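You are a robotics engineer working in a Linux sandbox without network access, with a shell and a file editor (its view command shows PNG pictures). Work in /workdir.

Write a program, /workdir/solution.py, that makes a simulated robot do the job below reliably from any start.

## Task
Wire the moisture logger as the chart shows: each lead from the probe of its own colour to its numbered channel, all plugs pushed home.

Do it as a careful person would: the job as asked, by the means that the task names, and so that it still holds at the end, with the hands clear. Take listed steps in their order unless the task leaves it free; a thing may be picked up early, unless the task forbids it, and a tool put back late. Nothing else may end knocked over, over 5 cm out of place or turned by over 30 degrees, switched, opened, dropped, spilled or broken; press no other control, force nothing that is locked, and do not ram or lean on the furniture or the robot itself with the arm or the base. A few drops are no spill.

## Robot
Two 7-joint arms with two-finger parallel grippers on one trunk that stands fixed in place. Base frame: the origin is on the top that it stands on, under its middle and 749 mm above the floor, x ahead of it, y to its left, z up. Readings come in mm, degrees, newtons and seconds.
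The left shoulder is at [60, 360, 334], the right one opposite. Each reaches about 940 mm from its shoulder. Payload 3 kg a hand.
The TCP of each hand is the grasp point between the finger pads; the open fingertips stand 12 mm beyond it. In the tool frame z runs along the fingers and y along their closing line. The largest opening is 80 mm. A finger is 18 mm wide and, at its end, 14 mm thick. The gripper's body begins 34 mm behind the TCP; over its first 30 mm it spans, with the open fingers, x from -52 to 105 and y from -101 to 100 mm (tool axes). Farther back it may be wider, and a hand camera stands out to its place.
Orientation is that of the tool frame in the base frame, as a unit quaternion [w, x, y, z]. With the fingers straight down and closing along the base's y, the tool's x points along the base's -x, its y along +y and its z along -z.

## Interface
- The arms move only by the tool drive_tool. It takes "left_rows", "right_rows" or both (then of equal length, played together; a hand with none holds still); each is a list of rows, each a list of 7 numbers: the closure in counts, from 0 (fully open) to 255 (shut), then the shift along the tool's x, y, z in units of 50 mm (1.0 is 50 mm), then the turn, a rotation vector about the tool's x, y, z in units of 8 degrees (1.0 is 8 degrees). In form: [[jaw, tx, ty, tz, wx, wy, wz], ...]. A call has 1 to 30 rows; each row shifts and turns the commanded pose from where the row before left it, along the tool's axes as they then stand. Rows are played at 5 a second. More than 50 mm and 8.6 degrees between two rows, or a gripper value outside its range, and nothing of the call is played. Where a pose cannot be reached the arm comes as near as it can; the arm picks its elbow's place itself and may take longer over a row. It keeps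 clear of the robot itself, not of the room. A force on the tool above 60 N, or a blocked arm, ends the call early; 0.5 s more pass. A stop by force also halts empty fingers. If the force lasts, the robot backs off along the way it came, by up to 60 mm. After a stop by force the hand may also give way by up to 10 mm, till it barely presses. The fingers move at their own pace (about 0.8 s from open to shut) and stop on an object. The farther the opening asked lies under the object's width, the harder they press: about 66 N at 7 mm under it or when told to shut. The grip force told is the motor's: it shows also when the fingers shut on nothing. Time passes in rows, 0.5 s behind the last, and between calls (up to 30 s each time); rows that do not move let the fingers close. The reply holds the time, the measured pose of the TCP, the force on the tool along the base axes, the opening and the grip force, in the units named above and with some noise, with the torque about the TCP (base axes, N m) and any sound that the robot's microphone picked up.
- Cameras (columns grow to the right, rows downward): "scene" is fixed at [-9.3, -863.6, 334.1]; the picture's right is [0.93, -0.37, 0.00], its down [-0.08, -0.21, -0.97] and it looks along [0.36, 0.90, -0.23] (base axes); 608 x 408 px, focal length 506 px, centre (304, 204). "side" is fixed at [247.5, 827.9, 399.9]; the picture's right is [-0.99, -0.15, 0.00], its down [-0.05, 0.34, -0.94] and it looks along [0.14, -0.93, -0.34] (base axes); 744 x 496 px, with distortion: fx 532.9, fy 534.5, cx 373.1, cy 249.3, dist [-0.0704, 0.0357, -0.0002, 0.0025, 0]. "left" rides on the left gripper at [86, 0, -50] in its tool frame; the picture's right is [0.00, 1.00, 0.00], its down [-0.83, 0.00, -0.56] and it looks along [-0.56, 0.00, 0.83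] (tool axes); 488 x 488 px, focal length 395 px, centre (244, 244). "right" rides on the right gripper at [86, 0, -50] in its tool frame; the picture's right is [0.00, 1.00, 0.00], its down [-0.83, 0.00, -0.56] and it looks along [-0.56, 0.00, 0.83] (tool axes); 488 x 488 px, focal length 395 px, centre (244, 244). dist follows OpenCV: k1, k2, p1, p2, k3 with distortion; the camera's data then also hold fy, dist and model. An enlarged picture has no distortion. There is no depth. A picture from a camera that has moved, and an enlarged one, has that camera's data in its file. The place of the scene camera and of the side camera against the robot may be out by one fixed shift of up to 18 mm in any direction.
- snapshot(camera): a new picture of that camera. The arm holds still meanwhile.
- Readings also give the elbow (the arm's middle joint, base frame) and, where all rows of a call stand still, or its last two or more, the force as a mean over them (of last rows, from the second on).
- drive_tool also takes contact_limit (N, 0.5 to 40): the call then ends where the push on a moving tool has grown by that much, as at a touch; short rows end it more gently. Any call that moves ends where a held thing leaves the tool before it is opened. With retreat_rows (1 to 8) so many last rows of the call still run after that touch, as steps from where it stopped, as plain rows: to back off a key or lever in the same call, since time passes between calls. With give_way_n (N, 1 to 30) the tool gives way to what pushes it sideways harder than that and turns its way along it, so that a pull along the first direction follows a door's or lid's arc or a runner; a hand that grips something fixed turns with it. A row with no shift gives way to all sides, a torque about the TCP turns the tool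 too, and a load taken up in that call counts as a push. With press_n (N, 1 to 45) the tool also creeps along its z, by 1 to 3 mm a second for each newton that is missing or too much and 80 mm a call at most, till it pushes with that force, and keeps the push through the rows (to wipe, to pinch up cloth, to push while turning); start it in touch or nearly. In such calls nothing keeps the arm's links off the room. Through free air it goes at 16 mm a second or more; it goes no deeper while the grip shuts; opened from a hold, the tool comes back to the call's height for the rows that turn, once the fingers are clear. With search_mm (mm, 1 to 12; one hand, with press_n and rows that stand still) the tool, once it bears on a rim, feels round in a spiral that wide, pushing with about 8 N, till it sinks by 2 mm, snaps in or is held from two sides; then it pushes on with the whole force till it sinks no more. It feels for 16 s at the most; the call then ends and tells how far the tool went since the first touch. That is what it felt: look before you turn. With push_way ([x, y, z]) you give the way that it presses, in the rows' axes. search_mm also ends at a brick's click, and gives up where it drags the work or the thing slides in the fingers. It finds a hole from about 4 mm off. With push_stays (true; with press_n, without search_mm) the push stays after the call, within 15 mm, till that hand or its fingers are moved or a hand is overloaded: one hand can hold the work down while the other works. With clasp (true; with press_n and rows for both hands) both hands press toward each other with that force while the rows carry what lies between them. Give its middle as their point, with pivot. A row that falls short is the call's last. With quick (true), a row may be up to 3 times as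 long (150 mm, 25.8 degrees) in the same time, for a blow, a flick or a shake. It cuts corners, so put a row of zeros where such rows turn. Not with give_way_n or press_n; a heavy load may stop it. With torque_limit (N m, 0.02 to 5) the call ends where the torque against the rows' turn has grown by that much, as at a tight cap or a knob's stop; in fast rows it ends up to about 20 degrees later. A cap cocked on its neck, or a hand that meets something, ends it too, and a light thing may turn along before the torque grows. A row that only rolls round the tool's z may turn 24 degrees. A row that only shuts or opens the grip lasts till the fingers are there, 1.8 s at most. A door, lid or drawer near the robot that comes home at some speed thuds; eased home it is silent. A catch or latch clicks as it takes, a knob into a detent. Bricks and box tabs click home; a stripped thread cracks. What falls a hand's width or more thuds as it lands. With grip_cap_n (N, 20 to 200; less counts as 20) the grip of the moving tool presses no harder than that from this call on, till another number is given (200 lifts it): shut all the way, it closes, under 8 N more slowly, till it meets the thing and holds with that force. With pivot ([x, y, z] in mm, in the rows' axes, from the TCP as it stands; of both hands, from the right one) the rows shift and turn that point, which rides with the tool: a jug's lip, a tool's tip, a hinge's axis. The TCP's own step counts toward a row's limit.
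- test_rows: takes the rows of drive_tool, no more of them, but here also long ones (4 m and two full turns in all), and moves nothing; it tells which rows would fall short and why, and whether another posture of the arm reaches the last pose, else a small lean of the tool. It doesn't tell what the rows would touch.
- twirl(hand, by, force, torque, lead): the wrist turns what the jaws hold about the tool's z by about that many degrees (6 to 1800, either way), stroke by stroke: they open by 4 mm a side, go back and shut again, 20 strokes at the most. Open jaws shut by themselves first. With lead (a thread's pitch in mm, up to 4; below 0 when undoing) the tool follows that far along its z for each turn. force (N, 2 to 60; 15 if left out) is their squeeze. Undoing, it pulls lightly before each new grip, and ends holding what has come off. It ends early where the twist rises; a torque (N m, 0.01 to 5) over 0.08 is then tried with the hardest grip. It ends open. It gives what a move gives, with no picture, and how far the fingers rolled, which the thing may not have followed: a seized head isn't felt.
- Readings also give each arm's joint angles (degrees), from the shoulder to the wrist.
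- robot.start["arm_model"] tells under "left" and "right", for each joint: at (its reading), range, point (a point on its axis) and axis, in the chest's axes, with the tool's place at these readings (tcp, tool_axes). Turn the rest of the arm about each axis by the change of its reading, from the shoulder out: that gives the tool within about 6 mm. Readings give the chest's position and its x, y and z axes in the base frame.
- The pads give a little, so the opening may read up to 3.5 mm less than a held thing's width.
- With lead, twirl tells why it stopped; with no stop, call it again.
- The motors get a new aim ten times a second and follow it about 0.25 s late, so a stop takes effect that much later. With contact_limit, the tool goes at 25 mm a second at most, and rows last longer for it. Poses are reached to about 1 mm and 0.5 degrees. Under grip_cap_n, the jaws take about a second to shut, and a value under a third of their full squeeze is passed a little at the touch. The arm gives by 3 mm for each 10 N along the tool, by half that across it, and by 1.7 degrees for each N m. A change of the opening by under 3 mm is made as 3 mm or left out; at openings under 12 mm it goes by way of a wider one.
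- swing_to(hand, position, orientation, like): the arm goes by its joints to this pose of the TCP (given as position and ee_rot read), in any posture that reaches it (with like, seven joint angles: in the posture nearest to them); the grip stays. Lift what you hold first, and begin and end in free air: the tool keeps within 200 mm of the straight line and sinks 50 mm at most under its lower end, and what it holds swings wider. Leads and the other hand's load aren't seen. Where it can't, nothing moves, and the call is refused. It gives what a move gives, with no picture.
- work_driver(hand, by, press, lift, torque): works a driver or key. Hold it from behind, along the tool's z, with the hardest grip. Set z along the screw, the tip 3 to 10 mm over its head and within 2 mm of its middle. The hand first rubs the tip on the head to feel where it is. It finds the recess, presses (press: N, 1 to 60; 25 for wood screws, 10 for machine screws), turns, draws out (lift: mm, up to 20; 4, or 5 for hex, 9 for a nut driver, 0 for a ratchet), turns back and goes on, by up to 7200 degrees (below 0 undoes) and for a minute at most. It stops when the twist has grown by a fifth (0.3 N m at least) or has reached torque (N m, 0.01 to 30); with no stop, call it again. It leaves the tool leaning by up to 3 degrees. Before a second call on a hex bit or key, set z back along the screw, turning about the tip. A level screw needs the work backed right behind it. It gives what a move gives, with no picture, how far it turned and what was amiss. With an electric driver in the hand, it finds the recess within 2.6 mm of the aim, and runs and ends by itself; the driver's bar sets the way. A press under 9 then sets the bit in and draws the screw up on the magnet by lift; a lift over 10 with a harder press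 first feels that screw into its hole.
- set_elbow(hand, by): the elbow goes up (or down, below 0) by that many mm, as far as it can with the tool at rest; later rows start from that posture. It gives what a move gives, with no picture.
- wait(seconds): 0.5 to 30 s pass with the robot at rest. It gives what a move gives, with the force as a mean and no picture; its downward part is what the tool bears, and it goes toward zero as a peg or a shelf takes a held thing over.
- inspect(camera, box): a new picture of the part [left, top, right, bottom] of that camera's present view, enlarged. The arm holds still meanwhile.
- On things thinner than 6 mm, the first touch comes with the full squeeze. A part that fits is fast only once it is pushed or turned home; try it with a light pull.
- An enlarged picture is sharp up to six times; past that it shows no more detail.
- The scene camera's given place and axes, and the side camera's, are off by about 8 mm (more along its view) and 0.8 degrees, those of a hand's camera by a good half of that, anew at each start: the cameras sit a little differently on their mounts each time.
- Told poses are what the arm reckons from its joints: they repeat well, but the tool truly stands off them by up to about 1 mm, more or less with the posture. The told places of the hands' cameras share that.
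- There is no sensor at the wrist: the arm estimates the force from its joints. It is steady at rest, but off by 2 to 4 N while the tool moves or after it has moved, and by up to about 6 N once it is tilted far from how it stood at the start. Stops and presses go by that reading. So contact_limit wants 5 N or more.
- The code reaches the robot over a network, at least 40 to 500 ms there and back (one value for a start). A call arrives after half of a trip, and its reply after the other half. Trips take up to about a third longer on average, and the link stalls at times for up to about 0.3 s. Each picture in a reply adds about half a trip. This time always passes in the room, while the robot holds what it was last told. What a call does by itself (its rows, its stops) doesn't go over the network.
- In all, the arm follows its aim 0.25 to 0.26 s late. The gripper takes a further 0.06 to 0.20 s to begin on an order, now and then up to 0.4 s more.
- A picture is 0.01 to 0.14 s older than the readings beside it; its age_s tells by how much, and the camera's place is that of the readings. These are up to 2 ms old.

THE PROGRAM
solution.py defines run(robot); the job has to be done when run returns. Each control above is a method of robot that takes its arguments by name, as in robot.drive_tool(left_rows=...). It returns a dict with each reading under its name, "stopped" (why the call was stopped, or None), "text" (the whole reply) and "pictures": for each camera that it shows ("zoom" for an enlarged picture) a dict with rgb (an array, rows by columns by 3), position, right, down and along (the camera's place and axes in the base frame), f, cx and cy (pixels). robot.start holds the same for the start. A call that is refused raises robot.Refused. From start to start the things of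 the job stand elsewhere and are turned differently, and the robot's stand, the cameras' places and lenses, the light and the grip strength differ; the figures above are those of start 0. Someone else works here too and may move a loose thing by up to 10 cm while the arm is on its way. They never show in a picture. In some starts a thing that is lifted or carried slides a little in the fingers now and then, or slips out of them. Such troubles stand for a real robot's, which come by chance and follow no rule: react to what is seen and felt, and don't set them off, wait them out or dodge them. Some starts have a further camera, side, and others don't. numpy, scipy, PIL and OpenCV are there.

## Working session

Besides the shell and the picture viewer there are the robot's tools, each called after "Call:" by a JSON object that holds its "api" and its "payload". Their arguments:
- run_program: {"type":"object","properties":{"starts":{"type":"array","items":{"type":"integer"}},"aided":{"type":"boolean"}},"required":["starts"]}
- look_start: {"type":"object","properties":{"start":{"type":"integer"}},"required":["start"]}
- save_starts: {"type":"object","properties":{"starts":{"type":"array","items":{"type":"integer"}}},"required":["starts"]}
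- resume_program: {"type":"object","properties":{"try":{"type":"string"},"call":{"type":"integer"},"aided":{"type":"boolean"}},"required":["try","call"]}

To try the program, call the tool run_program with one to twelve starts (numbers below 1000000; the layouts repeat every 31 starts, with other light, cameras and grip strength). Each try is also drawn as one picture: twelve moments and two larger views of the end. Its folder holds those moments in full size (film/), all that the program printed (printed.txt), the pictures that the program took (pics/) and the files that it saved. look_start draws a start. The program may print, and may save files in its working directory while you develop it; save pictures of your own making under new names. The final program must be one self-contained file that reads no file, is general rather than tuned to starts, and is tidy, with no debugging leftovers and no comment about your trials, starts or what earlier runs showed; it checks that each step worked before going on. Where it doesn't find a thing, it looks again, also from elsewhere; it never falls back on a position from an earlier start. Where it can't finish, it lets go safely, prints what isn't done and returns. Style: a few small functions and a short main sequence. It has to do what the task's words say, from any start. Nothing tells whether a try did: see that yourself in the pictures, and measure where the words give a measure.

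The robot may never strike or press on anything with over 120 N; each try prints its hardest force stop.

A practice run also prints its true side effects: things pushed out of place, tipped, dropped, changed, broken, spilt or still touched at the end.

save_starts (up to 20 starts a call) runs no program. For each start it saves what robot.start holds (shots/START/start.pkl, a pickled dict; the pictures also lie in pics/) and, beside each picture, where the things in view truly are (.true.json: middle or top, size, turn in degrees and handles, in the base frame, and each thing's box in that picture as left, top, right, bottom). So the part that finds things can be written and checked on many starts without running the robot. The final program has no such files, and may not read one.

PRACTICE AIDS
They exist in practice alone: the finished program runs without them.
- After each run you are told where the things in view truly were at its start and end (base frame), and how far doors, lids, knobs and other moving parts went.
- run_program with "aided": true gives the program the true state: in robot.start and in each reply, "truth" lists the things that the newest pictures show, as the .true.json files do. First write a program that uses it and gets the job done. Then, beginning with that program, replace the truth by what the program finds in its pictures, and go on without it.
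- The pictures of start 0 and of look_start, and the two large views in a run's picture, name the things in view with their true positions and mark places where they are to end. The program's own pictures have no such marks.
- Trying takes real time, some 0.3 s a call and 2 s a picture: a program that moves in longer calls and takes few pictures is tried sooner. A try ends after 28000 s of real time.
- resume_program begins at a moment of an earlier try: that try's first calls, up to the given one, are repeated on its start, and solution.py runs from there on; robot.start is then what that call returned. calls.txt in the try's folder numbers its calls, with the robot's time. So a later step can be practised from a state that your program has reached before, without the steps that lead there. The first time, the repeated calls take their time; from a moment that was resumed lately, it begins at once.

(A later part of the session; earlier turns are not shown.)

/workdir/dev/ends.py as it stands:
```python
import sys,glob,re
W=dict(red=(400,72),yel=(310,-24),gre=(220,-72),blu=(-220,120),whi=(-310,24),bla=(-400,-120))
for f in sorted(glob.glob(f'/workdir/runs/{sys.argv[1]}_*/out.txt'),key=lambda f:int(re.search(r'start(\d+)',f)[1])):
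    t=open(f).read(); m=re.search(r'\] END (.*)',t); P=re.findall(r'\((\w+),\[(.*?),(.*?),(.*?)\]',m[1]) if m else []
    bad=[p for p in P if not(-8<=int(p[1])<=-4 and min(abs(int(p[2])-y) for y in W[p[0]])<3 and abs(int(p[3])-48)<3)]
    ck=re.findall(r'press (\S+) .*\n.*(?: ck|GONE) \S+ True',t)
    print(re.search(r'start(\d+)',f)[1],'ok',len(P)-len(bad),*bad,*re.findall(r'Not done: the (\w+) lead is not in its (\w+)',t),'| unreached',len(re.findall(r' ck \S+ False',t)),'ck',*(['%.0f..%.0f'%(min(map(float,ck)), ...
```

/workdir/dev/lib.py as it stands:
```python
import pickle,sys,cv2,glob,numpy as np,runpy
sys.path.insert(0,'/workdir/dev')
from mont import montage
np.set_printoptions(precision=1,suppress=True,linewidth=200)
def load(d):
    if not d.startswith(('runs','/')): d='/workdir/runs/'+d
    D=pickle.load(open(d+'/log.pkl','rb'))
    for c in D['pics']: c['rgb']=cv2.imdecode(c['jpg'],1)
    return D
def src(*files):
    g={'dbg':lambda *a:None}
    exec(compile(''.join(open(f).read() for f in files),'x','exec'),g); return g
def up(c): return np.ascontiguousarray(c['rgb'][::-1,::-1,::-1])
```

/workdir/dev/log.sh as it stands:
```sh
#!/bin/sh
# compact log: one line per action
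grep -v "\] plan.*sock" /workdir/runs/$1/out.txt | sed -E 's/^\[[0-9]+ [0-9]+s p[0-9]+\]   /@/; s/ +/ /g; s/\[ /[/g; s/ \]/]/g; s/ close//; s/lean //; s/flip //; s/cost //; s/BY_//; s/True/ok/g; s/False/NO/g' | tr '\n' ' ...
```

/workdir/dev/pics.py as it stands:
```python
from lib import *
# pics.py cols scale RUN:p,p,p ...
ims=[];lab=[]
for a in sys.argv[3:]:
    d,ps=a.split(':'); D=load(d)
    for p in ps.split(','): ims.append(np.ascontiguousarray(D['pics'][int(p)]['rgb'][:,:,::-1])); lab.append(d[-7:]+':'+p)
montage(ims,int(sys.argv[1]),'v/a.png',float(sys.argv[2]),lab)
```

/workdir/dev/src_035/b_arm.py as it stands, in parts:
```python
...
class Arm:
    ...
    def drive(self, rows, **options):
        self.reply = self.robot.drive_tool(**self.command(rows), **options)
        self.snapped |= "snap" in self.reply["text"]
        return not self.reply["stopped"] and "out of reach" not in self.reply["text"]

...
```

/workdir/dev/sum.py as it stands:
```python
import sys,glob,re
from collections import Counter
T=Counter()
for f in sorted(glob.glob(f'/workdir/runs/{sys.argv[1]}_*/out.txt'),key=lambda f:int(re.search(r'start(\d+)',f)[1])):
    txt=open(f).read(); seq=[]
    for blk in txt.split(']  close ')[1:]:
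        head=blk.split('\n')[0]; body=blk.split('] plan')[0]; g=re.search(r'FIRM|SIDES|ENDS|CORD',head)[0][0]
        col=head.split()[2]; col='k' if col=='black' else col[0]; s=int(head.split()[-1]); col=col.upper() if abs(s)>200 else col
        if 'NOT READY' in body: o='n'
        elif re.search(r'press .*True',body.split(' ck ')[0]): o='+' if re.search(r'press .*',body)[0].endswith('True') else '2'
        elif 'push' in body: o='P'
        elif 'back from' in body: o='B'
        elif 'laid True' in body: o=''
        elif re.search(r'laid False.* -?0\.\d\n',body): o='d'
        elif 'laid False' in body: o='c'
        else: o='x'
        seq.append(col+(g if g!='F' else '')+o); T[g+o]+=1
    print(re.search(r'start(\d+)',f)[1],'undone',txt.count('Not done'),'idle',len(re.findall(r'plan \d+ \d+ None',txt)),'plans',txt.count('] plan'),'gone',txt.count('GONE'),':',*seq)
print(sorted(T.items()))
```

Call:
{"api": "run_program", "payload": {"starts": [146,147,148,144,149,152,154,156,165,169,162,184], "aided": true}}

```text
start 146: the program ran to its end; ended at 3689 s after 1537 calls; force stops 1, the hardest at 60 N; side effects: none; picture: runs/035_start146/film.png
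truly, at the start (base frame, mm): red lead middle [284.0, 24.0, 2.0]; red plug middle [288.0, 291.0, 6.0], turned -4.0 degrees; red plug middle [317.0, -241.0, 6.0], turned -164.0 degrees; yellow lead middle [178.0, -85.0, 2.0]; yellow plug middle [109.0, 174.0, 6.0], turned -165.0 degrees; yellow plug middle [250.0, -343.0, 6.0], turned 16.0 degrees; green lead middle [432.0, -67.0, 1.0]; green plug middle [394.0, 188.0, 6.0], turned 158.0 degrees; green plug middle [439.0, -328.0, 6.0], turned -14.0 degrees; blue lead middle [223.0, 62.0, 2.0]; blue plug middle [230.0, 324.0, 6.0], turned 168.0 degrees; blue plug middle [275.0, -197.0, 6.0], turned 4.0 degrees; white lead middle [338.0, 101.0, 2.0]; white plug middle [320.0, 368.0, 6.0], turned 4.0 degrees; white plug middle [355.0, -166.0, 6.0], turned -177.0 degrees; black lead middle [152.0, 22.0, 2.0]
truly, at the end (base frame, mm): red lead middle [327.0, 266.0, 19.0]; red plug middle [432.0, 439.0, 47.0], turned -86.0 degrees; red plug middle [448.0, 112.0, 47.0], turned 178.0 degrees; yellow lead middle [331.0, 179.0, 24.0]; yellow plug middle [436.0, 349.0, 47.0], turned 93.0 degrees; yellow plug middle [453.0, 16.0, 47.0], turned 93.0 degrees; green lead middle [324.0, 102.0, 17.0]; green plug middle [440.0, 259.0, 47.0], turned -85.0 degrees; green plug middle [455.0, -32.0, 47.0], turned -87.0 degrees; blue lead middle [345.0, -22.0, 24.0]; blue plug middle [462.0, -180.0, 47.0], turned 92.0 degrees; blue plug middle [445.0, 159.0, 47.0], turned -83.0 degrees; white lead middle [351.0, -95.0, 21.0]; white plug middle [450.0, 64.0, 47.0], turned -87.0 degrees; white plug middle [467.0, -270.0, 47.0], turned -87.0 degrees; black lead middle [336.0, -229.0, 21.0]

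start 147: the program ran to its end; ended at 3284 s after 1587 calls; force stops 0; side effects: none; picture: runs/035_start147/film.png
truly, at the start (base frame, mm): red lead middle [272.0, 129.0, 1.0]; red plug middle [323.0, 375.0, 2.0], turned -26.0 degrees; red plug middle [344.0, -109.0, 2.0], turned -155.0 degrees; yellow lead middle [230.0, -118.0, -3.0]; yellow plug middle [126.0, 121.0, 2.0], turned -139.0 degrees; yellow plug middle [250.0, -381.0, 2.0], turned -5.0 degrees; green lead middle [421.0, 69.0, -3.0]; green plug middle [424.0, 332.0, 2.0], turned -165.0 degrees; green plug middle [399.0, -197.0, 2.0], turned 3.0 degrees; blue lead middle [286.0, -5.0, -3.0]; blue plug middle [257.0, 260.0, 2.0], turned -175.0 degrees; blue plug middle [298.0, -273.0, 2.0], turned 4.0 degrees; white lead middle [395.0, -91.0, -1.0]; white plug middle [447.0, 172.0, 2.0], turned -21.0 degrees; white plug middle [364.0, -356.0, 2.0], turned 175.0 degrees; black lead middle [228.0, -57.0, -2.0]
truly, at the end (base frame, mm): red lead middle [335.0, 217.0, 15.0]; red plug middle [448.0, 386.0, 43.0], turned -89.0 degrees; red plug middle [457.0, 58.0, 43.0], turned -89.0 degrees; yellow lead middle [365.0, 120.0, 30.0]; yellow plug middle [460.0, -37.0, 43.0], turned 91.0 degrees; yellow plug middle [450.0, 296.0, 43.0], turned 92.0 degrees; green lead middle [346.0, 65.0, 12.0]; green plug middle [453.0, 206.0, 43.0], turned -88.0 degrees; green plug middle [461.0, -85.0, 43.0], turned -88.0 degrees; blue lead middle [353.0, -65.0, 26.0]; blue plug middle [456.0, 106.0, 43.0], turned 92.0 degrees; blue plug middle [465.0, -234.0, 43.0], turned -88.0 degrees; white lead middle [362.0, -170.0, 15.0]; white plug middle [468.0, -323.0, 43.0], turned -89.0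 degrees; white plug middle [458.0, 11.0, 43.0], turned -88.0 degrees; black lead middle [348.0, -273.0, 19.0]

start 148: the program ran to its end; ended at 3539 s after 1641 calls; force stops 1, the hardest at 60 N; side effects: none; picture: runs/035_start148/film.png
truly, at the start (base frame, mm): red lead middle [356.0, -45.0, 1.0]; red plug middle [312.0, 220.0, 5.0], turned -171.0 degrees; red plug middle [403.0, -309.0, 5.0], turned 10.0 degrees; yellow lead middle [248.0, -64.0, 2.0]; yellow plug middle [182.0, 194.0, 5.0], turned -168.0 degrees; yellow plug middle [322.0, -313.0, 5.0], turned 3.0 degrees; green lead middle [490.0, -34.0, 1.0]; green plug middle [433.0, 221.0, 5.0], turned -155.0 degrees; green plug middle [455.0, -291.0, 5.0], turned -27.0 degrees; blue lead middle [300.0, 95.0, 1.0]; blue plug middle [258.0, 352.0, 5.0], turned -143.0 degrees; blue plug middle [353.0, -165.0, 5.0], turned 18.0 degrees; white lead middle [400.0, 212.0, 1.0]; white plug middle [414.0, 473.0, 5.0], turned -16.0 degrees; white plug middle [423.0, -51.0, 5.0], turned 176.0 degrees; black lead middle [245.0, -26.0, 2.0]
truly, at the end (base frame, mm): red lead middle [358.0, 303.0, 21.0]; red plug middle [451.0, 469.0, 46.0], turned 97.0 degrees; red plug middle [488.0, 143.0, 46.0], turned 96.0 degrees; yellow lead middle [375.0, 194.0, 23.0]; yellow plug middle [461.0, 380.0, 46.0], turned -82.0 degrees; yellow plug middle [500.0, 48.0, 46.0], turned 97.0 degrees; green lead middle [369.0, 125.0, 14.0]; green plug middle [471.0, 290.0, 46.0], turned 92.0 degrees; green plug middle [505.0, 0.0, 46.0], turned 97.0 degrees; blue lead middle [394.0, 12.0, 22.0]; blue plug middle [483.0, 191.0, 46.0], turned 97.0 degrees; blue plug middle [522.0, -147.0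, 46.0], turned 97.0 degrees; white lead middle [403.0, -81.0, 20.0]; white plug middle [533.0, -236.0, 46.0], turned -84.0 degrees; white plug middle [494.0, 95.0, 46.0], turned -83.0 degrees; black lead middle [406.0, -183.0, 19.0]

start 144: the program ran to its end; ended at 5282 s after 2277 calls; force stops 2, the hardest at 67 N; side effects: none; picture: runs/035_start144/film.png
truly, at the start (base frame, mm): red lead middle [452.0, -137.0, -5.0]; red plug middle [433.0, 129.0, -1.0], turned 3.0 degrees; red plug middle [423.0, -394.0, -1.0], turned 154.0 degrees; yellow lead middle [155.0, -186.0, -5.0]; yellow plug middle [74.0, 63.0, -1.0], turned 179.0 degrees; yellow plug middle [211.0, -442.0, -1.0], turned 24.0 degrees; green lead middle [399.0, -21.0, -4.0]; green plug middle [370.0, 231.0, -1.0], turned 153.0 degrees; green plug middle [449.0, -282.0, -1.0], turned 8.0 degrees; blue lead middle [392.0, -244.0, -5.0]; blue plug middle [427.0, 21.0, -1.0], turned 168.0 degrees; blue plug middle [360.0, -510.0, -1.0], turned -7.0 degrees; white lead middle [313.0, -110.0, -5.0]; white plug middle [367.0, 149.0, -1.0], turned -2.0 degrees; white plug middle [324.0, -361.0, -1.0], turned -142.0 degrees; black lead middle [242.0, -66.0, -5.0]
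truly, at the end (base frame, mm): red lead middle [342.0, 77.0, 14.0]; red plug middle [449.0, 255.0, 40.0], turned -86.0 degrees; red plug middle [465.0, -73.0, 40.0], turned -87.0 degrees; yellow lead middle [350.0, -17.0, 16.0]; yellow plug middle [453.0, 165.0, 40.0], turned 85.0 degrees; yellow plug middle [470.0, -168.0, 40.0], turned -88.0 degrees; green lead middle [347.0, -82.0, 13.0]; green plug middle [472.0, -216.0, 40.0], turned -87.0 degrees; green plug middle [458.0, 75.0, 40.0], turned -87.0 degrees; blue lead middle [374.0, -181.0, 18.0]; blue plug middle [463.0, -25.0, 40.0], turned 93.0 degrees; blue plug middle [480.0, -364.0, 40.0], turned -87.0 degrees; white lead middle [367.0, -280.0, 8.0]; white plug middle [468.0, -120.0, 40.0], turned 93.0 degrees; white plug middle [484.0, -454.0, 40.0], turned 93.0 degrees; black lead middle [369.0, -389.0, 13.0]

start 149: the program ran to its end; ended at 3494 s after 1729 calls; force stops 0; side effects: none; picture: runs/035_start149/film.png
truly, at the start (base frame, mm): red lead middle [337.0, -140.0, -2.0]; red plug middle [322.0, 125.0, 2.0], turned -1.0 degrees; red plug middle [369.0, -405.0, 2.0], turned -175.0 degrees; yellow lead middle [154.0, 10.0, -2.0]; yellow plug middle [182.0, 260.0, 2.0], turned 147.0 degrees; yellow plug middle [128.0, -236.0, 2.0], turned -47.0 degrees; green lead middle [387.0, 53.0, -2.0]; green plug middle [442.0, 301.0, 2.0], turned 152.0 degrees; green plug middle [423.0, -201.0, 2.0], turned -8.0 degrees; blue lead middle [248.0, -38.0, -2.0]; blue plug middle [219.0, 198.0, 2.0], turned 138.0 degrees; blue plug middle [273.0, -284.0, 2.0], turned -26.0 degrees; white lead middle [341.0, 0.0, -2.0]; white plug middle [362.0, 267.0, 2.0], turned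 177.0 degrees; white plug middle [331.0, -267.0, 2.0], turned 2.0 degrees; black lead middle [266.0, 48.0, -3.0]
truly, at the end (base frame, mm): red lead middle [356.0, 186.0, 25.0]; red plug middle [459.0, 23.0, 43.0], turned -92.0 degrees; red plug middle [470.0, 351.0, 43.0], turned -92.0 degrees; yellow lead middle [346.0, 94.0, 17.0]; yellow plug middle [456.0, -73.0, 43.0], turned 88.0 degrees; yellow plug middle [467.0, 261.0, 43.0], turned 89.0 degrees; green lead middle [353.0, 50.0, 12.0]; green plug middle [464.0, 171.0, 43.0], turned 88.0 degrees; green plug middle [455.0, -121.0, 43.0], turned 88.0 degrees; blue lead middle [343.0, -101.0, 17.0]; blue plug middle [461.0, 71.0, 43.0], turned 87.0 degrees; blue plug middle [450.0, -268.0, 43.0], turned 88.0 degrees; white lead middle [337.0, -196.0, 15.0]; white plug middle [458.0, -25.0, 43.0], turned -92.0 degrees; white plug middle [447.0, -358.0, 43.0], turned -92.0 degrees; black lead middle [377.0, -342.0, 27.0]

start 152: the program ran to its end; ended at 3251 s after 1630 calls; force stops 0; side effects: none; picture: runs/035_start152/film.png
truly, at the start (base frame, mm): red lead middle [307.0, -81.0, -3.0]; red plug middle [343.0, 179.0, -1.0], turned -12.0 degrees; red plug middle [334.0, -343.0, -1.0], turned -175.0 degrees; yellow lead middle [233.0, 47.0, -5.0]; yellow plug middle [239.0, 308.0, -1.0], turned -166.0 degrees; yellow plug middle [189.0, -214.0, -1.0], turned 1.0 degrees; green lead middle [437.0, -94.0, -5.0]; green plug middle [458.0, 173.0, -1.0], turned 177.0 degrees; green plug middle [433.0, -359.0, -1.0], turned 3.0 degrees; blue lead middle [301.0, -87.0, -5.0]; blue plug middle [311.0, 181.0, -1.0], turned 177.0 degrees; blue plug middle [292.0, -354.0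, -1.0], turned -2.0 degrees; white lead middle [376.0, -137.0, -5.0]; white plug middle [379.0, 125.0, -1.0], turned -21.0 degrees; white plug middle [425.0, -397.0, -1.0], turned -160.0 degrees; black lead middle [231.0, 72.0, -3.0]
truly, at the end (base frame, mm): red lead middle [383.0, 148.0, 16.0]; red plug middle [502.0, 308.0, 40.0], turned 88.0 degrees; red plug middle [491.0, -20.0, 40.0], turned 88.0 degrees; yellow lead middle [383.0, 67.0, 18.0]; yellow plug middle [488.0, -115.0, 41.0], turned 88.0 degrees; yellow plug middle [499.0, 218.0, 41.0], turned 88.0 degrees; green lead middle [370.0, -14.0, 9.0]; green plug middle [496.0, 128.0, 40.0], turned -91.0 degrees; green plug middle [486.0, -163.0, 41.0], turned 88.0 degrees; blue lead middle [377.0, -139.0, 15.0]; blue plug middle [493.0, 28.0, 40.0], turned 88.0 degrees; blue plug middle [481.0, -311.0, 40.0], turned 88.0 degrees; white lead middle [374.0, -232.0, 11.0]; white plug middle [479.0, -401.0, 40.0], turned -92.0 degrees; white plug middle [490.0, -68.0, 40.0], turned -92.0 degrees; black lead middle [359.0, -352.0, 11.0]

start 154: the program ran to its end; ended at 3824 s after 1639 calls; force stops 0; side effects: none; picture: runs/035_start154/film.png
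truly, at the start (base frame, mm): red lead middle [383.0, -86.0, -2.0]; red plug middle [354.0, 172.0, 2.0], turned -3.0 degrees; red plug middle [370.0, -336.0, 2.0], turned 152.0 degrees; yellow lead middle [222.0, -208.0, -2.0]; yellow plug middle [134.0, 22.0, 2.0], turned -136.0 degrees; yellow plug middle [285.0, -440.0, 2.0], turned 47.0 degrees; green lead middle [437.0, -141.0, -2.0]; green plug middle [450.0, 120.0, 2.0], turned 172.0 degrees; green plug middle [448.0, -382.0, 2.0], turned -17.0 degrees; blue lead middle [298.0, -103.0, -2.0]; blue plug middle [317.0, 161.0, 2.0], turned 165.0 degrees; blue plug middle [327.0, -358.0, 3.0], turned -5.0 degrees; white lead middle [444.0, -58.0, 1.0]; white plug middle [422.0, 205.0, 2.0], turned 2.0 degrees; white plug middle [404.0, -319.0, 2.0], turned 171.0 degrees; black lead middle [261.0, -45.0, -2.0]
truly, at the end (base frame, mm): red lead middle [386.0, 134.0, 17.0]; red plug middle [499.0, 290.0, 44.0], turned -90.0 degrees; red plug middle [503.0, -37.0, 43.0], turned -90.0 degrees; yellow lead middle [389.0, 37.0, 19.0]; yellow plug middle [504.0, -133.0, 44.0], turned -91.0 degrees; yellow plug middle [500.0, 200.0, 43.0], turned -89.0 degrees; green lead middle [389.0, -50.0, 12.0]; green plug middle [501.0, 111.0, 43.0], turned -87.0 degrees; green plug middle [504.0, -181.0, 43.0], turned 91.0 degrees; blue lead middle [392.0, -167.0, 18.0]; blue plug middle [506.0, -329.0, 43.0], turned 90.0 degrees; blue plug middle [502.0, 11.0, 43.0], turned 91.0 degrees; white lead middle [403.0, -236.0, 15.0]; white plug middle [503.0, -85.0, 43.0], turned -89.0 degrees; white plug middle [507.0, -419.0, 43.0], turned -90.0 degrees; black lead middle [380.0, -368.0, 17.0]

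start 156: the program ran to its end; ended at 3691 s after 1647 calls; force stops 0; side effects: none; picture: runs/035_start156/film.png
truly, at the start (base frame, mm): red lead middle [332.0, 157.0, -2.0]; red plug middle [534.0, 326.0, 3.0], turned -53.0 degrees; red plug middle [134.0, -17.0, 3.0], turned 120.0 degrees; yellow lead middle [222.0, 251.0, -2.0]; yellow plug middle [369.0, 449.0, 3.0], turned 167.0 degrees; yellow plug middle [-11.0, 148.0, 3.0], turned -57.0 degrees; green lead middle [362.0, 32.0, -2.0]; green plug middle [537.0, 226.0, 3.0], turned 121.0 degrees; green plug middle [146.0, -93.0, 3.0], turned -89.0 degrees; blue lead middle [393.0, 261.0, -1.0]; blue plug middle [606.0, 424.0, 3.0], turned -51.0 degrees; blue plug middle [168.0, 116.0, 3.0], turned 120.0 degrees; white lead middle [433.0, 142.0, -2.0]; white plug middle [643.0, 302.0, 3.0], turned -66.0 degrees; white plug middle [221.0, -15.0, 3.0], turned 114.0 degrees; black lead middle [261.0, 155.0, -2.0]
truly, at the end (base frame, mm): red lead middle [535.0, 279.0, 18.0]; red plug middle [733.0, 318.0, 44.0], turned 43.0 degrees; red plug middle [494.0, 93.0, 44.0], turned 43.0 degrees; yellow lead middle [473.0, 225.0, 19.0]; yellow plug middle [667.0, 256.0, 44.0], turned -137.0 degrees; yellow plug middle [425.0, 27.0, 44.0], turned -136.0 degrees; green lead middle [403.0, 155.0, 16.0]; green plug middle [602.0, 195.0, 44.0], turned -137.0 degrees; green plug middle [390.0, -6.0, 44.0], turned 46.0 degrees; blue lead middle [336.0, 97.0, 24.0]; blue plug middle [529.0, 126.0, 44.0], turned 44.0 degrees; blue plug middle [282.0, -108.0, 44.0], turned 43.0 degrees; white lead middle [260.0, 26.0, 23.0]; white plug middle [217.0, -170.0, 44.0], turned 43.0 degrees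; white plug middle [460.0, 60.0, 44.0], turned 44.0 degrees; black lead middle [161.0, -52.0, 18.0]

start 165: the program ran to its end; ended at 29 s after 26 calls; force stops 0; side effects: none; picture: runs/035_start165/film.png
truly, at the start (base frame, mm): red lead middle [418.0, 213.0, -1.0]; red plug middle [573.0, 419.0, 3.0], turned -6.0 degrees; red plug middle [221.0, 33.0, 3.0], turned 138.0 degrees; yellow lead middle [339.0, 317.0, 0.0]; yellow plug middle [486.0, 524.0, 3.0], turned 133.0 degrees; yellow plug middle [171.0, 132.0, 3.0], turned -67.0 degrees; green lead middle [321.0, -12.0, -1.0]; green plug middle [530.0, 153.0, 3.0], turned -48.0 degrees; green plug middle [138.0, -199.0, 3.0], turned 117.0 degrees; blue lead middle [304.0, 157.0, -1.0]; blue plug middle [471.0, 362.0, 3.0], turned 152.0 degrees; blue plug middle [142.0, -51.0, 3.0], turned -32.0 degrees; white lead middle [400.0, 78.0, 0.0]; white plug middle [570.0, 276.0, 3.0], turned -35.0 degrees; white plug middle [173.0, -52.0, 3.0], turned 114.0 degrees; black lead middle [220.0, 115.0, -2.0]
truly, at the end (base frame, mm): red lead middle [418.0, 213.0, -1.0]; red plug middle [573.0, 419.0, 3.0], turned -6.0 degrees; red plug middle [221.0, 33.0, 3.0], turned 138.0 degrees; yellow lead middle [339.0, 317.0, 0.0]; yellow plug middle [486.0, 524.0, 3.0], turned 133.0 degrees; yellow plug middle [171.0, 132.0, 3.0], turned -67.0 degrees; green lead middle [321.0, -12.0, -1.0]; green plug middle [530.0, 153.0, 3.0], turned -48.0 degrees; green plug middle [138.0, -199.0, 3.0], turned 117.0 degrees; blue lead middle [304.0, 157.0, -1.0]; blue plug middle [471.0, 362.0, 3.0], turned 152.0 degrees; blue plug middle [142.0, -51.0, 3.0], turned -32.0 degrees; white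 lead middle [400.0, 78.0, 0.0]; white plug middle [570.0, 276.0, 3.0], turned -35.0 degrees; white plug middle [173.0, -52.0, 3.0], turned 114.0 degrees; black lead middle [220.0, 115.0, -2.0]

start 169: the program ran to its end; ended at 3742 s after 1748 calls; force stops 1, the hardest at 69 N; side effects: none; picture: runs/035_start169/film.png
truly, at the start (base frame, mm): red lead middle [366.0, 63.0, -7.0]; red plug middle [373.0, 328.0, -3.0], turned 7.0 degrees; red plug middle [335.0, -202.0, -3.0], turned 172.0 degrees; yellow lead middle [275.0, 79.0, -6.0]; yellow plug middle [225.0, 315.0, -3.0], turned -130.0 degrees; yellow plug middle [230.0, -181.0, -3.0], turned -3.0 degrees; green lead middle [418.0, -67.0, -7.0]; green plug middle [466.0, 181.0, -3.0], turned -157.0 degrees; green plug middle [405.0, -318.0, -3.0], turned 27.0 degrees; blue lead middle [304.0, 64.0, -7.0]; blue plug middle [337.0, 323.0, -3.0], turned 176.0 degrees; blue plug middle [303.0, -183.0, -3.0], turned 28.0 degrees; white lead middle [374.0, -82.0, -7.0]; white plug middle [399.0, 185.0, -3.0], turned -5.0 degrees; white plug middle [347.0, -348.0, -3.0], turned 174.0 degrees; black lead middle [248.0, -14.0, -6.0]
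truly, at the end (base frame, mm): red lead middle [387.0, 204.0, 10.0]; red plug middle [513.0, 360.0, 39.0], turned -97.0 degrees; red plug middle [493.0, 33.0, 38.0], turned -94.0 degrees; yellow lead middle [382.0, 108.0, 13.0]; yellow plug middle [507.0, 270.0, 38.0], turned -93.0 degrees; yellow plug middle [487.0, -63.0, 38.0], turned -93.0 degrees; green lead middle [376.0, 35.0, 8.0]; green plug middle [502.0, 180.0, 38.0], turned 86.0 degrees; green plug middle [484.0, -111.0, 38.0], turned 87.0 degrees; blue lead middle [374.0, -87.0, 14.0]; blue plug middle [496.0, 80.0, 38.0], turned -93.0 degrees; blue plug middle [476.0, -259.0, 39.0], turned -96.0 degrees; white lead middle [366.0, -180.0, 11.0]; white plug middle [470.0, -349.0, 38.0], turned 84.0 degrees; white plug middle [490.0, -15.0, 39.0], turned 86.0 degrees; black lead middle [350.0, -280.0, 11.0]

start 162: the program ran to its end; ended at 3102 s after 1476 calls; force stops 0; side effects: none; picture: runs/035_start162/film.png
truly, at the start (base frame, mm): red lead middle [337.0, -185.0, -5.0]; red plug middle [318.0, 78.0, 0.0], turned 17.0 degrees; red plug middle [339.0, -449.0, 0.0], turned 179.0 degrees; yellow lead middle [198.0, -10.0, -5.0]; yellow plug middle [195.0, 256.0, 0.0], turned -173.0 degrees; yellow plug middle [208.0, -278.0, 0.0], turned 1.0 degrees; green lead middle [459.0, -183.0, -5.0]; green plug middle [408.0, 77.0, 0.0], turned -167.0 degrees; green plug middle [441.0, -436.0, 0.0], turned -27.0 degrees; blue lead middle [304.0, -159.0, -5.0]; blue plug middle [287.0, 93.0, 0.0], turned -154.0 degrees; blue plug middle [319.0, -413.0, 0.0], turned 15.0 degrees; white lead middle [362.0, -101.0, -5.0]; white plug middle [369.0, 151.0, 0.0], turned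 -44.0 degrees; white plug middle [379.0, -368.0, 0.0], turned -176.0 degrees; black lead middle [226.0, -130.0, -5.0]
truly, at the end (base frame, mm): red lead middle [354.0, 145.0, 13.0]; red plug middle [454.0, 306.0, 41.0], turned 95.0 degrees; red plug middle [477.0, -21.0, 41.0], turned -87.0 degrees; yellow lead middle [360.0, 43.0, 12.0]; yellow plug middle [460.0, 217.0, 41.0], turned -79.0 degrees; yellow plug middle [484.0, -116.0, 41.0], turned 95.0 degrees; green lead middle [423.0, -40.0, 10.0]; green plug middle [467.0, 127.0, 41.0], turned -86.0 degrees; green plug middle [487.0, -164.0, 41.0], turned 94.0 degrees; blue lead middle [376.0, -146.0, 13.0]; blue plug middle [497.0, -312.0, 41.0], turned 94.0 degrees; blue plug middle [474.0, 27.0, 41.0], turned 95.0 degrees; white lead middle [385.0, -251.0, 12.0]; white plug middle [480.0, -68.0, 41.0], turned -86.0 degrees; white plug middle [504.0, -402.0, 41.0], turned 94.0 degrees; black lead middle [393.0, -337.0, 21.0]

start 184: the program ran to its end; ended at 3113 s after 1589 calls; force stops 0; side effects: none; picture: runs/035_start184/film.png
truly, at the start (base frame, mm): red lead middle [331.0, 14.0, 0.0]; red plug middle [285.0, 223.0, 4.0], turned -54.0 degrees; red plug middle [324.0, -204.0, 4.0], turned 137.0 degrees; yellow lead middle [207.0, 2.0, 1.0]; yellow plug middle [170.0, 262.0, 4.0], turned -178.0 degrees; yellow plug middle [233.0, -259.0, 4.0], turned -7.0 degrees; green lead middle [429.0, -155.0, 2.0]; green plug middle [374.0, 103.0, 4.0], turned -160.0 degrees; green plug middle [457.0, -416.0, 4.0], turned 14.0 degrees; blue lead middle [278.0, -195.0, 0.0]; blue plug middle [240.0, 70.0, 4.0], turned -172.0 degrees; blue plug middle [318.0, -460.0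, 4.0], turned 9.0 degrees; white lead middle [415.0, 4.0, 0.0]; white plug middle [386.0, 270.0, 4.0], turned 7.0 degrees; white plug middle [443.0, -263.0, 4.0], turned -174.0 degrees; black lead middle [194.0, -113.0, 0.0]
truly, at the end (base frame, mm): red lead middle [327.0, 136.0, 18.0]; red plug middle [425.0, 317.0, 45.0], turned -83.0 degrees; red plug middle [463.0, -9.0, 45.0], turned -83.0 degrees; yellow lead middle [341.0, 49.0, 21.0]; yellow plug middle [435.0, 227.0, 45.0], turned -81.0 degrees; yellow plug middle [474.0, -104.0, 45.0], turned -83.0 degrees; green lead middle [348.0, -34.0, 15.0]; green plug middle [480.0, -152.0, 45.0], turned 96.0 degrees; green plug middle [446.0, 138.0, 45.0], turned 97.0 degrees; blue lead middle [369.0, -138.0, 19.0]; blue plug middle [458.0, 38.0, 45.0], turned 97.0 degrees; blue plug middle [497.0, -299.0, 45.0], turned 96.0 degrees; white lead middle [391.0, -222.0, 20.0]; white plug middle [469.0, -57.0, 45.0], turned -83.0 degrees; white plug middle [508.0, -388.0, 45.0], turned 97.0 degrees; black lead middle [378.0, -346.0, 18.0]
```

```bash
cd /workdir; python3 dev/ends.py 035; python3 dev/sum.py 035; for f in runs/035_*; do sh dev/log.sh $(basename $f) | grep -o "ANEW.*" | sed -E "s/drape 0.000. 0.000. 0.000.//; s/^ANEW/$(basename $f | cut -c10-)/; s/\[-2.0. (\S+) 560.\] \[[^]]*\]/\1/; s/press (\S+) \[[^]]*\] NO/\1/" | cut -c1-110; done; grep -c "TO PULL" runs/035_*/out.txt | cut -c15- | tr '\n' ' '
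```

```text
144 ok 10 | unreached 0 ck -15..-8 resnap 0
146 ok 10 | unreached 0 ck -15..-10 resnap 0
147 ok 10 | unreached 1 ck -16..-6 resnap 0
148 ok 10 | unreached 1 ck -15..-8 resnap 0
149 ok 10 | unreached 0 ck -15..-8 resnap 0
152 ok 10 | unreached 1 ck -14..1 resnap 0
154 ok 10 | unreached 0 ck -16..-8 resnap 0
156 ok 9 ('gre', '-9', '220', '48') | unreached 0 ck -18..-10 resnap 0
162 ok 10 | unreached 0 ck -13..-6 resnap 0
165 ok 0 | unreached 0 ck resnap 0
169 ok 10 | unreached 1 ck -14..-10 resnap 0
184 ok 10 | unreached 0 ck -14..-9 resnap 0
144 undone 0 idle 2 plans 42 gone 0 : wE GE bE REn REx rE RS R+ rE r+ Gn g+ GE G+ BE B+ bE b+ WEx WS wn WS W+ w+ WB WSc WB W+ KSc KEx KS k+ KEx KS KE KE K+ yE yn y+ Y+
146 undone 0 idle 0 plans 26 gone 0 : RS GE gE GS G+ g+ w+ WE W+ w+ r+ RE RE R+ BSn BSn BC B+ B+ b+ KSn KS K+ kE k+ YS Y+ y+ Y+
147 undone 0 idle 0 plans 26 gone 0 : rS GE gE GE G+ g+ W+ WS W+ w+ R+ r+ B+ bS B+ b+ KE K+ k+ y+ Y+ y+
148 undone 0 idle 0 plans 25 gone 0 : RE WE gE GE G+ gE g+ wE W+ W+ wE w+ r+ R+ b+ b+ BE B+ YS Y+ y+ KS K+ k+ K+
149 undone 0 idle 0 plans 28 gone 0 : RS gE g+ GE G+ kS wS R+ REc RP RE R+ rE r+ BE W+ w+ K+ KE k+ K+ BE B+ b+ YE Y+ Y+ y+
152 undone 0 idle 0 plans 25 gone 0 : REd wS RE GEd gE g+ G+ rS w+ w+ W+ RSn RSn RC R+ r+ B+ B+ bE b+ k+ KC K+ y+ y+ YE Y+
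154 undone 0 idle 0 plans 25 gone 0 : GE G+ gE g+ rSc wE w+ W+ wS w+ R+ rEc r+ B+ b+ BS B+ k+ KS K+ yn yn yS y+ yS Y+ y+
156 undone 0 idle 0 plans 27 gone 0 : RE g+ GEx GS G+ bS wE r+ r+ RE R+ WSc b+ BE B+ k+ k+ K+ ySn ySn ySn yC yE yE y+ Y+ w+ w+ W+
162 undone 0 idle 0 plans 22 gone 0 : RE wS gE g+ GE G+ w+ W2 wE w+ r+ R+ B+ b+ B+ KC k+ KE K+ Y+ y+ Y+
165 undone 0 idle 0 plans 0 gone 0 :
169 undone 0 idle 0 plans 30 gone 0 : wS GEc GE gE Gx GS G+ g+ rE W+ wP wP W+ w+ bE R+ rE r+ b+ B+ b+ YCc Y+ y+ KS Kx KS K+ k+ K+
184 undone 0 idle 0 plans 24 gone 0 : rS gE wE w+ WE W+ g+ gE g+ GE GE G+ R+ r+ b+ b+ B+ YSn YSn YC Y+ y+ KE K+ K+ k+
[('C', 6), ('Cc', 1), ('E', 67), ('Ec', 3), ('Ed', 2), ('En', 1), ('Ex', 5), ('F+', 162), ('F2', 1), ('FB', 2), ('FP', 3), ('Fn', 5), ('Fx', 2), ('S', 32), ('Sc', 4), ('Sn', 10)]
144 left 16 0 220 12.8 230. press -0.4 [1. -0. -2.] ok laid ok [-0.6 0.2 1.2] 12.6 
144 left 16 0 24 12.8 230. press -0.3 [1. 2. 1.] ok laid ok [-0.3 -0.5 1.8] 12.6 
144 right -16 0 -310 12.6 -390. press -0.2 [2. 1. -1.] ok laid ok [0.8 -0.3 3.4] 12.6 
144 left 16 0 -24 12.4 230. press -0.5 [-0. 1. -1.] ok laid ok [0.4 -0.2 1.1] 12.8 
146 right 16 0 24 12.5 -390. press -0.3 [1. 2. -1.] ok laid ok [0.5 0.6 2.8] 12.5 
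146 left 8 0 -220 12.5 70. press -0.1 [0. -0. 1.] ok laid ok [-0.4 0.1 1.6] 12.2 drape 0.0228 0.0086 0.0016 HO
146 right 16 0 310 12.5 -390. press -0.7 [1. -0. -1.] ok laid ok [-1. 1.1 1.2] 12.2 drape 0.0598 0.0304 0.0101
147 right -16 0 -310 12.8 -390. press -1.2 [0. 1. -0.] ok laid ok [-1.1 -0.6 2.1] 12.8 
147 left 8 0 -220 12.6 390. press -1.7 [0. 0. -0.] ok laid ok [-0.6 0.2 1.8] 12.6 
147 right 16 0 -24 12.8 -390. press -2.2 [-0. 1. 0.] ok laid ok [0.1 -0.3 1.1] 12.8 
148 right -16 0 -310 12.2 -390. press -0.6 [1. 2. -1.] ok laid ok [1.3 -0.7 2.5] 12.2 
148 right 16 0 120 12.6 -390. press -1.0 [-1. -1. 0.] ok laid ok [-0. 0.9 1.1] 12.6 
148 right -16 0 -400 12.6 -390. press -0.1 [-0. -2. -2.] ok laid ok [0.9 -0.4 2.2] 12.6 
149 left -16 0 401 12.6 390. press -2.5 [0. 1. 0.] ok laid NO [0. 8. 12.4] 12.6 
149 right -16 0 -399 12.3 -390. press -3.0 [0. 0. 0.] ok laid ok [0.8 -1.2 -0.8] 12.3 
149 left -16 0 310 12.6 390. press -2.0 [-3. -1. -1.] ok laid ok [0.8 0.3 0.5] 12.6 
152 left 16 0 24 12.7 390. press -0.4 [0. 3. 1.] ok laid NO [3.7 4.8 1.7] 12.7 
152 left 16 0 -220 12.7 390. press -0.7 [0. 0. -1.] ok laid ok [-0.5 -0.2 0.3] 12.4 
152 left 16 0 -24 13.0 390. press -0.8 [-0. 1. -3.] ok laid NO [0.7 34.2 18.9] 12.7 
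154 right 16 0 24 12.8 -390. press -1.3 [-2. 2. 0.] ok laid ok [0.7 -1.2 3.2] 12.8 
154 right 8 0 -220 12.8 -390. press -2.0 [2. -1. 1.] ok laid ok [-0.8 -0.1 0.8] 12.8 
154 right 16 0 -24 12.4 -390. press -0.6 [-3. -0. 1.] ok laid ok [0.2 0.3 1.3] 12.8 
156 left 16 0 72 12.8 310. press -2.5 [-1. 3. -2.] ok laid ok [-0. -0.6 1.2] 12.8 
156 left 16 0 -120 12.5 310. press -0.4 [-1. -2. -1.] ok laid ok [-0.2 1.1 0.4] 12.3 
156 left 16 0 24 12.5 310. press -0.6 [1. 2. 1.] ok laid ok [-0.5 -0.6 2.3] 12.8 
162 right 16 0 24 12.7 -390. press -0.8 [-2. -1. -3.] ok laid NO [0.3 -9.9 12.7] 12.6 
162 right 8 0 -220 12.3 -390. press -0.1 [1. 2. -2.] ok laid ok [0.2 0.4 1.4] 12.3 
162 right 8 0 310 12.3 -390. press -1.4 [-1. -1. -2.] ok laid ok [0.3 1.2 0.5] 12.3 
169 right -16 0 -310 12.3 -150. press -0.1 [1. -1. -1.] ok laid NO [1.9 -5.1 3.2] 12.3 
169 right 16 0 120 12.6 -150. press -0.4 [0. -1. -1.] ok laid ok [-0.6 -0.6 2.4] 12.6 
169 right -16 0 -400 12.6 -150. press -1.5 [1. -0. -2.] ok laid ok [-0. 0. 2.1] 12.6 
184 right 16 0 -72 12.5 -390. press -1.0 [1. -0. -1.] ok laid ok [0.8 0.2 2.5] 12.5 
184 right 16 0 120 12.5 -390. press -0.9 [1. -0. -1.] ok laid NO [-1.1 -171.4 192.] 12.5 
184 right -16 0 -400 12.7 -390. press -1.4 [1. -0. -1.] ok laid ok [-2.4 -1.9 -0.1] 12.7 
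144/out.txt:4 146/out.txt:0 147/out.txt:0 148/out.txt:0 149/out.txt:0 152/out.txt:0 154/out.txt:0 156/out.txt:0 162/out.txt:0 165/out.txt:0 169/out.txt:0 184/out.txt:0 
```

```bash
cd /workdir; grep -E "passed its limit" runs/035_*/trace.txt | sed -E 's/runs.035_start//; s/.trace.txt//; s/ drive_tool//; s/\S*carry_out.//; s/.<genexpr>.drive//; s/\.[0-9]//g; s/stopped in row (.*) \(.*//' | cut -c1-250; sh dev/log.sh 035_start156 | grep -E "green.*sock 220.*push|\] END " | cut -c1-250; python3 dev/pics.py 4 0.6 035_start165:0,1,2,3,4,5,6,7
```

```text
144:837 1880 left take/set_fingers/drive posit=[317,-191,18] ft_fo=[0,0,1] grip_=9 joint=[68,39,-2,112,3,28,42] stops so far: 1, the hardest at 67 N 
144:986 2279 right take/move posit=[296,-406,7] ft_fo=[-1,0,-2] grip_=22 joint=[-1,17,-0,161,-48,34,-1] stops so far: 2, the hardest at 67 N 
146:847 2071 right take/move posit=[257,-118,12] ft_fo=[1,0,0] grip_=21 joint=[52,17,-8,161,-46,6,-18] stops so far: 1, the hardest at 60 N 
148:968 2099 left take/move posit=[195,152,12] ft_fo=[0,-0,-0] grip_=20 joint=[90,15,-30,170,-22,8,-19] stops so far: 1, the hardest at 60 N 
169:1194 2577 right take/move posit=[129,-127,5] ft_fo=[3,-0,3] grip_=20 joint=[47,16,20,170,3,9,19] stops so far: 2, the hardest at 69 N 
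[1645 3686s p242] END [(red,[-8,400,48]),(yel,[-8,310,48]),(gre,[-9,220,48]),(blu,[-8,120,48]),(red,[-8,72,48]),(whi,[-8,25,48]),(yel,[-8,-24,48]),(gre,[-8,-72,48]),(blu,[-7,-220,48]),(whi,[-7,-310,48])]
```

View /workdir/v/a.png

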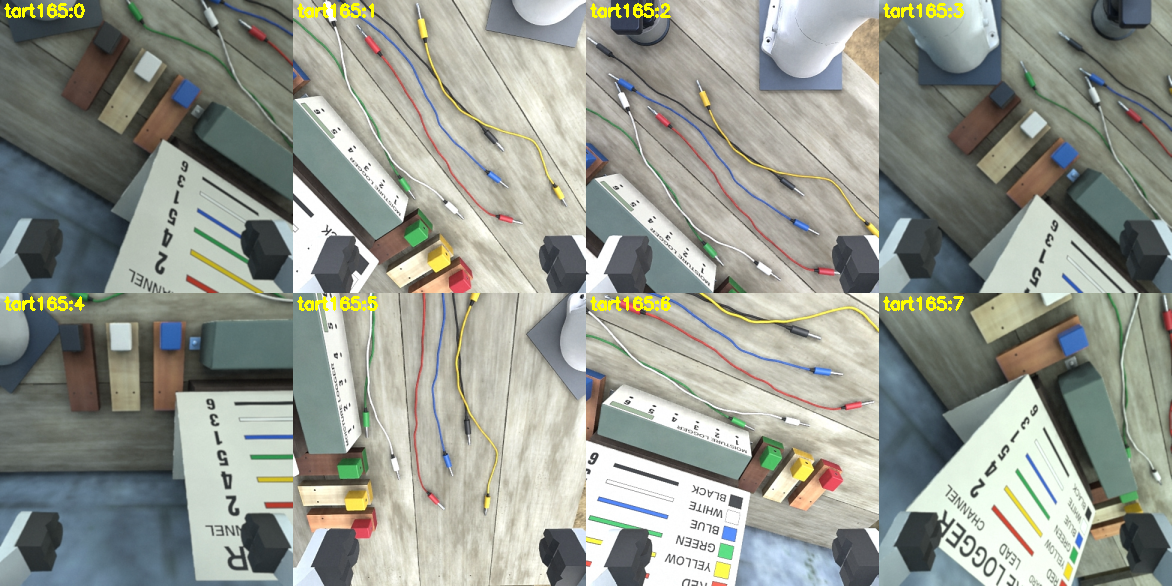

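Call:
{"api": "save_starts", "payload": {"starts": [2001,2002,2003,2004,2005,2006,2007,2008,2009,2010,2011,2012,2013,2014,2015,2016,2017,2018,2019,2020]}}

```text
shots/2001: start.pkl, pics/000_scene.true.json, pics/000_right.true.json, pics/000_left.true.json, pics/000_side.true.json
shots/2002: start.pkl, pics/000_scene.true.json, pics/000_right.true.json, pics/000_left.true.json, pics/000_side.true.json
shots/2003: start.pkl, pics/000_scene.true.json, pics/000_right.true.json, pics/000_left.true.json, pics/000_side.true.json
shots/2004: start.pkl, pics/000_scene.true.json, pics/000_right.true.json, pics/000_left.true.json, pics/000_side.true.json
shots/2005: start.pkl, pics/000_scene.true.json, pics/000_right.true.json, pics/000_left.true.json, pics/000_side.true.json
shots/2006: start.pkl, pics/000_scene.true.json, pics/000_right.true.json, pics/000_left.true.json, pics/000_side.true.json
shots/2007: start.pkl, pics/000_scene.true.json, pics/000_right.true.json, pics/000_left.true.json, pics/000_side.true.json
shots/2008: start.pkl, pics/000_scene.true.json, pics/000_right.true.json, pics/000_left.true.json, pics/000_side.true.json
shots/2009: start.pkl, pics/000_scene.true.json, pics/000_right.true.json, pics/000_left.true.json, pics/000_side.true.json
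shots/2010: start.pkl, pics/000_scene.true.json, pics/000_right.true.json, pics/000_left.true.json, pics/000_side.true.json
shots/2011: start.pkl, pics/000_scene.true.json, pics/000_right.true.json, pics/000_left.true.json, pics/000_side.true.json
shots/2012: start.pkl, pics/000_scene.true.json, pics/000_right.true.json, pics/000_left.true.json, pics/000_side.true.json
shots/2013: start.pkl, pics/000_scene.true.json, pics/000_right.true.json, pics/000_left.true.json, pics/000_side.true.json
shots/2014: start.pkl, pics/000_scene.true.json, pics/000_right.true.json, pics/000_left.true.json, pics/000_side.true.json
shots/2015: start.pkl, pics/000_scene.true.json, pics/000_right.true.json, pics/000_left.true.json, pics/000_side.true.json
shots/2016: start.pkl, pics/000_scene.true.json, pics/000_right.true.json, pics/000_left.true.json, pics/000_side.true.json
shots/2017: start.pkl, pics/000_scene.true.json, pics/000_right.true.json, pics/000_left.true.json, pics/000_side.true.json
shots/2018: start.pkl, pics/000_scene.true.json, pics/000_right.true.json, pics/000_left.true.json, pics/000_side.true.json
shots/2019: start.pkl, pics/000_scene.true.json, pics/000_right.true.json, pics/000_left.true.json, pics/000_side.true.json
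shots/2020: start.pkl, pics/000_scene.true.json, pics/000_right.true.json, pics/000_left.true.json, pics/000_side.true.json
```

Call:
{"api": "save_starts", "payload": {"starts": [2021,2022,2023,2024,2025,2026,2027,2028,2029,2030,2031,2032,2033,2034,2035,2036,2037,2038,2039,2040]}}

```text
shots/2021: start.pkl, pics/000_scene.true.json, pics/000_right.true.json, pics/000_left.true.json, pics/000_side.true.json
shots/2022: start.pkl, pics/000_scene.true.json, pics/000_right.true.json, pics/000_left.true.json, pics/000_side.true.json
shots/2023: start.pkl, pics/000_scene.true.json, pics/000_right.true.json, pics/000_left.true.json, pics/000_side.true.json
shots/2024: start.pkl, pics/000_scene.true.json, pics/000_right.true.json, pics/000_left.true.json, pics/000_side.true.json
shots/2025: start.pkl, pics/000_scene.true.json, pics/000_right.true.json, pics/000_left.true.json, pics/000_side.true.json
shots/2026: start.pkl, pics/000_scene.true.json, pics/000_right.true.json, pics/000_left.true.json, pics/000_side.true.json
shots/2027: start.pkl, pics/000_scene.true.json, pics/000_right.true.json, pics/000_left.true.json, pics/000_side.true.json
shots/2028: start.pkl, pics/000_scene.true.json, pics/000_right.true.json, pics/000_left.true.json, pics/000_side.true.json
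shots/2029: start.pkl, pics/000_scene.true.json, pics/000_right.true.json, pics/000_left.true.json, pics/000_side.true.json
shots/2030: start.pkl, pics/000_scene.true.json, pics/000_right.true.json, pics/000_left.true.json, pics/000_side.true.json
shots/2031: start.pkl, pics/000_scene.true.json, pics/000_right.true.json, pics/000_left.true.json, pics/000_side.true.json
shots/2032: start.pkl, pics/000_scene.true.json, pics/000_right.true.json, pics/000_left.true.json, pics/000_side.true.json
shots/2033: start.pkl, pics/000_scene.true.json, pics/000_right.true.json, pics/000_left.true.json, pics/000_side.true.json
shots/2034: start.pkl, pics/000_scene.true.json, pics/000_right.true.json, pics/000_left.true.json, pics/000_side.true.json
shots/2035: start.pkl, pics/000_scene.true.json, pics/000_right.true.json, pics/000_left.true.json, pics/000_side.true.json
shots/2036: start.pkl, pics/000_scene.true.json, pics/000_right.true.json, pics/000_left.true.json, pics/000_side.true.json
shots/2037: start.pkl, pics/000_scene.true.json, pics/000_right.true.json, pics/000_left.true.json, pics/000_side.true.json
shots/2038: start.pkl, pics/000_scene.true.json, pics/000_right.true.json, pics/000_left.true.json, pics/000_side.true.json
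shots/2039: start.pkl, pics/000_scene.true.json, pics/000_right.true.json, pics/000_left.true.json, pics/000_side.true.json
shots/2040: start.pkl, pics/000_scene.true.json, pics/000_right.true.json, pics/000_left.true.json, pics/000_side.true.json
```

Call:
{"api": "save_starts", "payload": {"starts": [2041,2042,2043,2044,2045,2046,2047,2048,2049,2050,2051,2052,2053,2054,2055,2056,2057,2058,2059,165]}}

```text
shots/2041: start.pkl, pics/000_scene.true.json, pics/000_right.true.json, pics/000_left.true.json, pics/000_side.true.json
shots/2042: start.pkl, pics/000_scene.true.json, pics/000_right.true.json, pics/000_left.true.json, pics/000_side.true.json
shots/2043: start.pkl, pics/000_scene.true.json, pics/000_right.true.json, pics/000_left.true.json, pics/000_side.true.json
shots/2044: start.pkl, pics/000_scene.true.json, pics/000_right.true.json, pics/000_left.true.json, pics/000_side.true.json
shots/2045: start.pkl, pics/000_scene.true.json, pics/000_right.true.json, pics/000_left.true.json, pics/000_side.true.json
shots/2046: start.pkl, pics/000_scene.true.json, pics/000_right.true.json, pics/000_left.true.json, pics/000_side.true.json
shots/2047: start.pkl, pics/000_scene.true.json, pics/000_right.true.json, pics/000_left.true.json, pics/000_side.true.json
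shots/2048: start.pkl, pics/000_scene.true.json, pics/000_right.true.json, pics/000_left.true.json, pics/000_side.true.json
shots/2049: start.pkl, pics/000_scene.true.json, pics/000_right.true.json, pics/000_left.true.json, pics/000_side.true.json
shots/2050: start.pkl, pics/000_scene.true.json, pics/000_right.true.json, pics/000_left.true.json, pics/000_side.true.json
shots/2051: start.pkl, pics/000_scene.true.json, pics/000_right.true.json, pics/000_left.true.json, pics/000_side.true.json
shots/2052: start.pkl, pics/000_scene.true.json, pics/000_right.true.json, pics/000_left.true.json, pics/000_side.true.json
shots/2053: start.pkl, pics/000_scene.true.json, pics/000_right.true.json, pics/000_left.true.json, pics/000_side.true.json
shots/2054: start.pkl, pics/000_scene.true.json, pics/000_right.true.json, pics/000_left.true.json, pics/000_side.true.json
shots/2055: start.pkl, pics/000_scene.true.json, pics/000_right.true.json, pics/000_left.true.json, pics/000_side.true.json
shots/2056: start.pkl, pics/000_scene.true.json, pics/000_right.true.json, pics/000_left.true.json, pics/000_side.true.json
shots/2057: start.pkl, pics/000_scene.true.json, pics/000_right.true.json, pics/000_left.true.json, pics/000_side.true.json
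shots/2058: start.pkl, pics/000_scene.true.json, pics/000_right.true.json, pics/000_left.true.json, pics/000_side.true.json
shots/2059: start.pkl, pics/000_scene.true.json, pics/000_right.true.json, pics/000_left.true.json, pics/000_side.true.json
shots/165: start.pkl, pics/000_scene.true.json, pics/000_right.true.json, pics/000_left.true.json, pics/000_side.true.json
```

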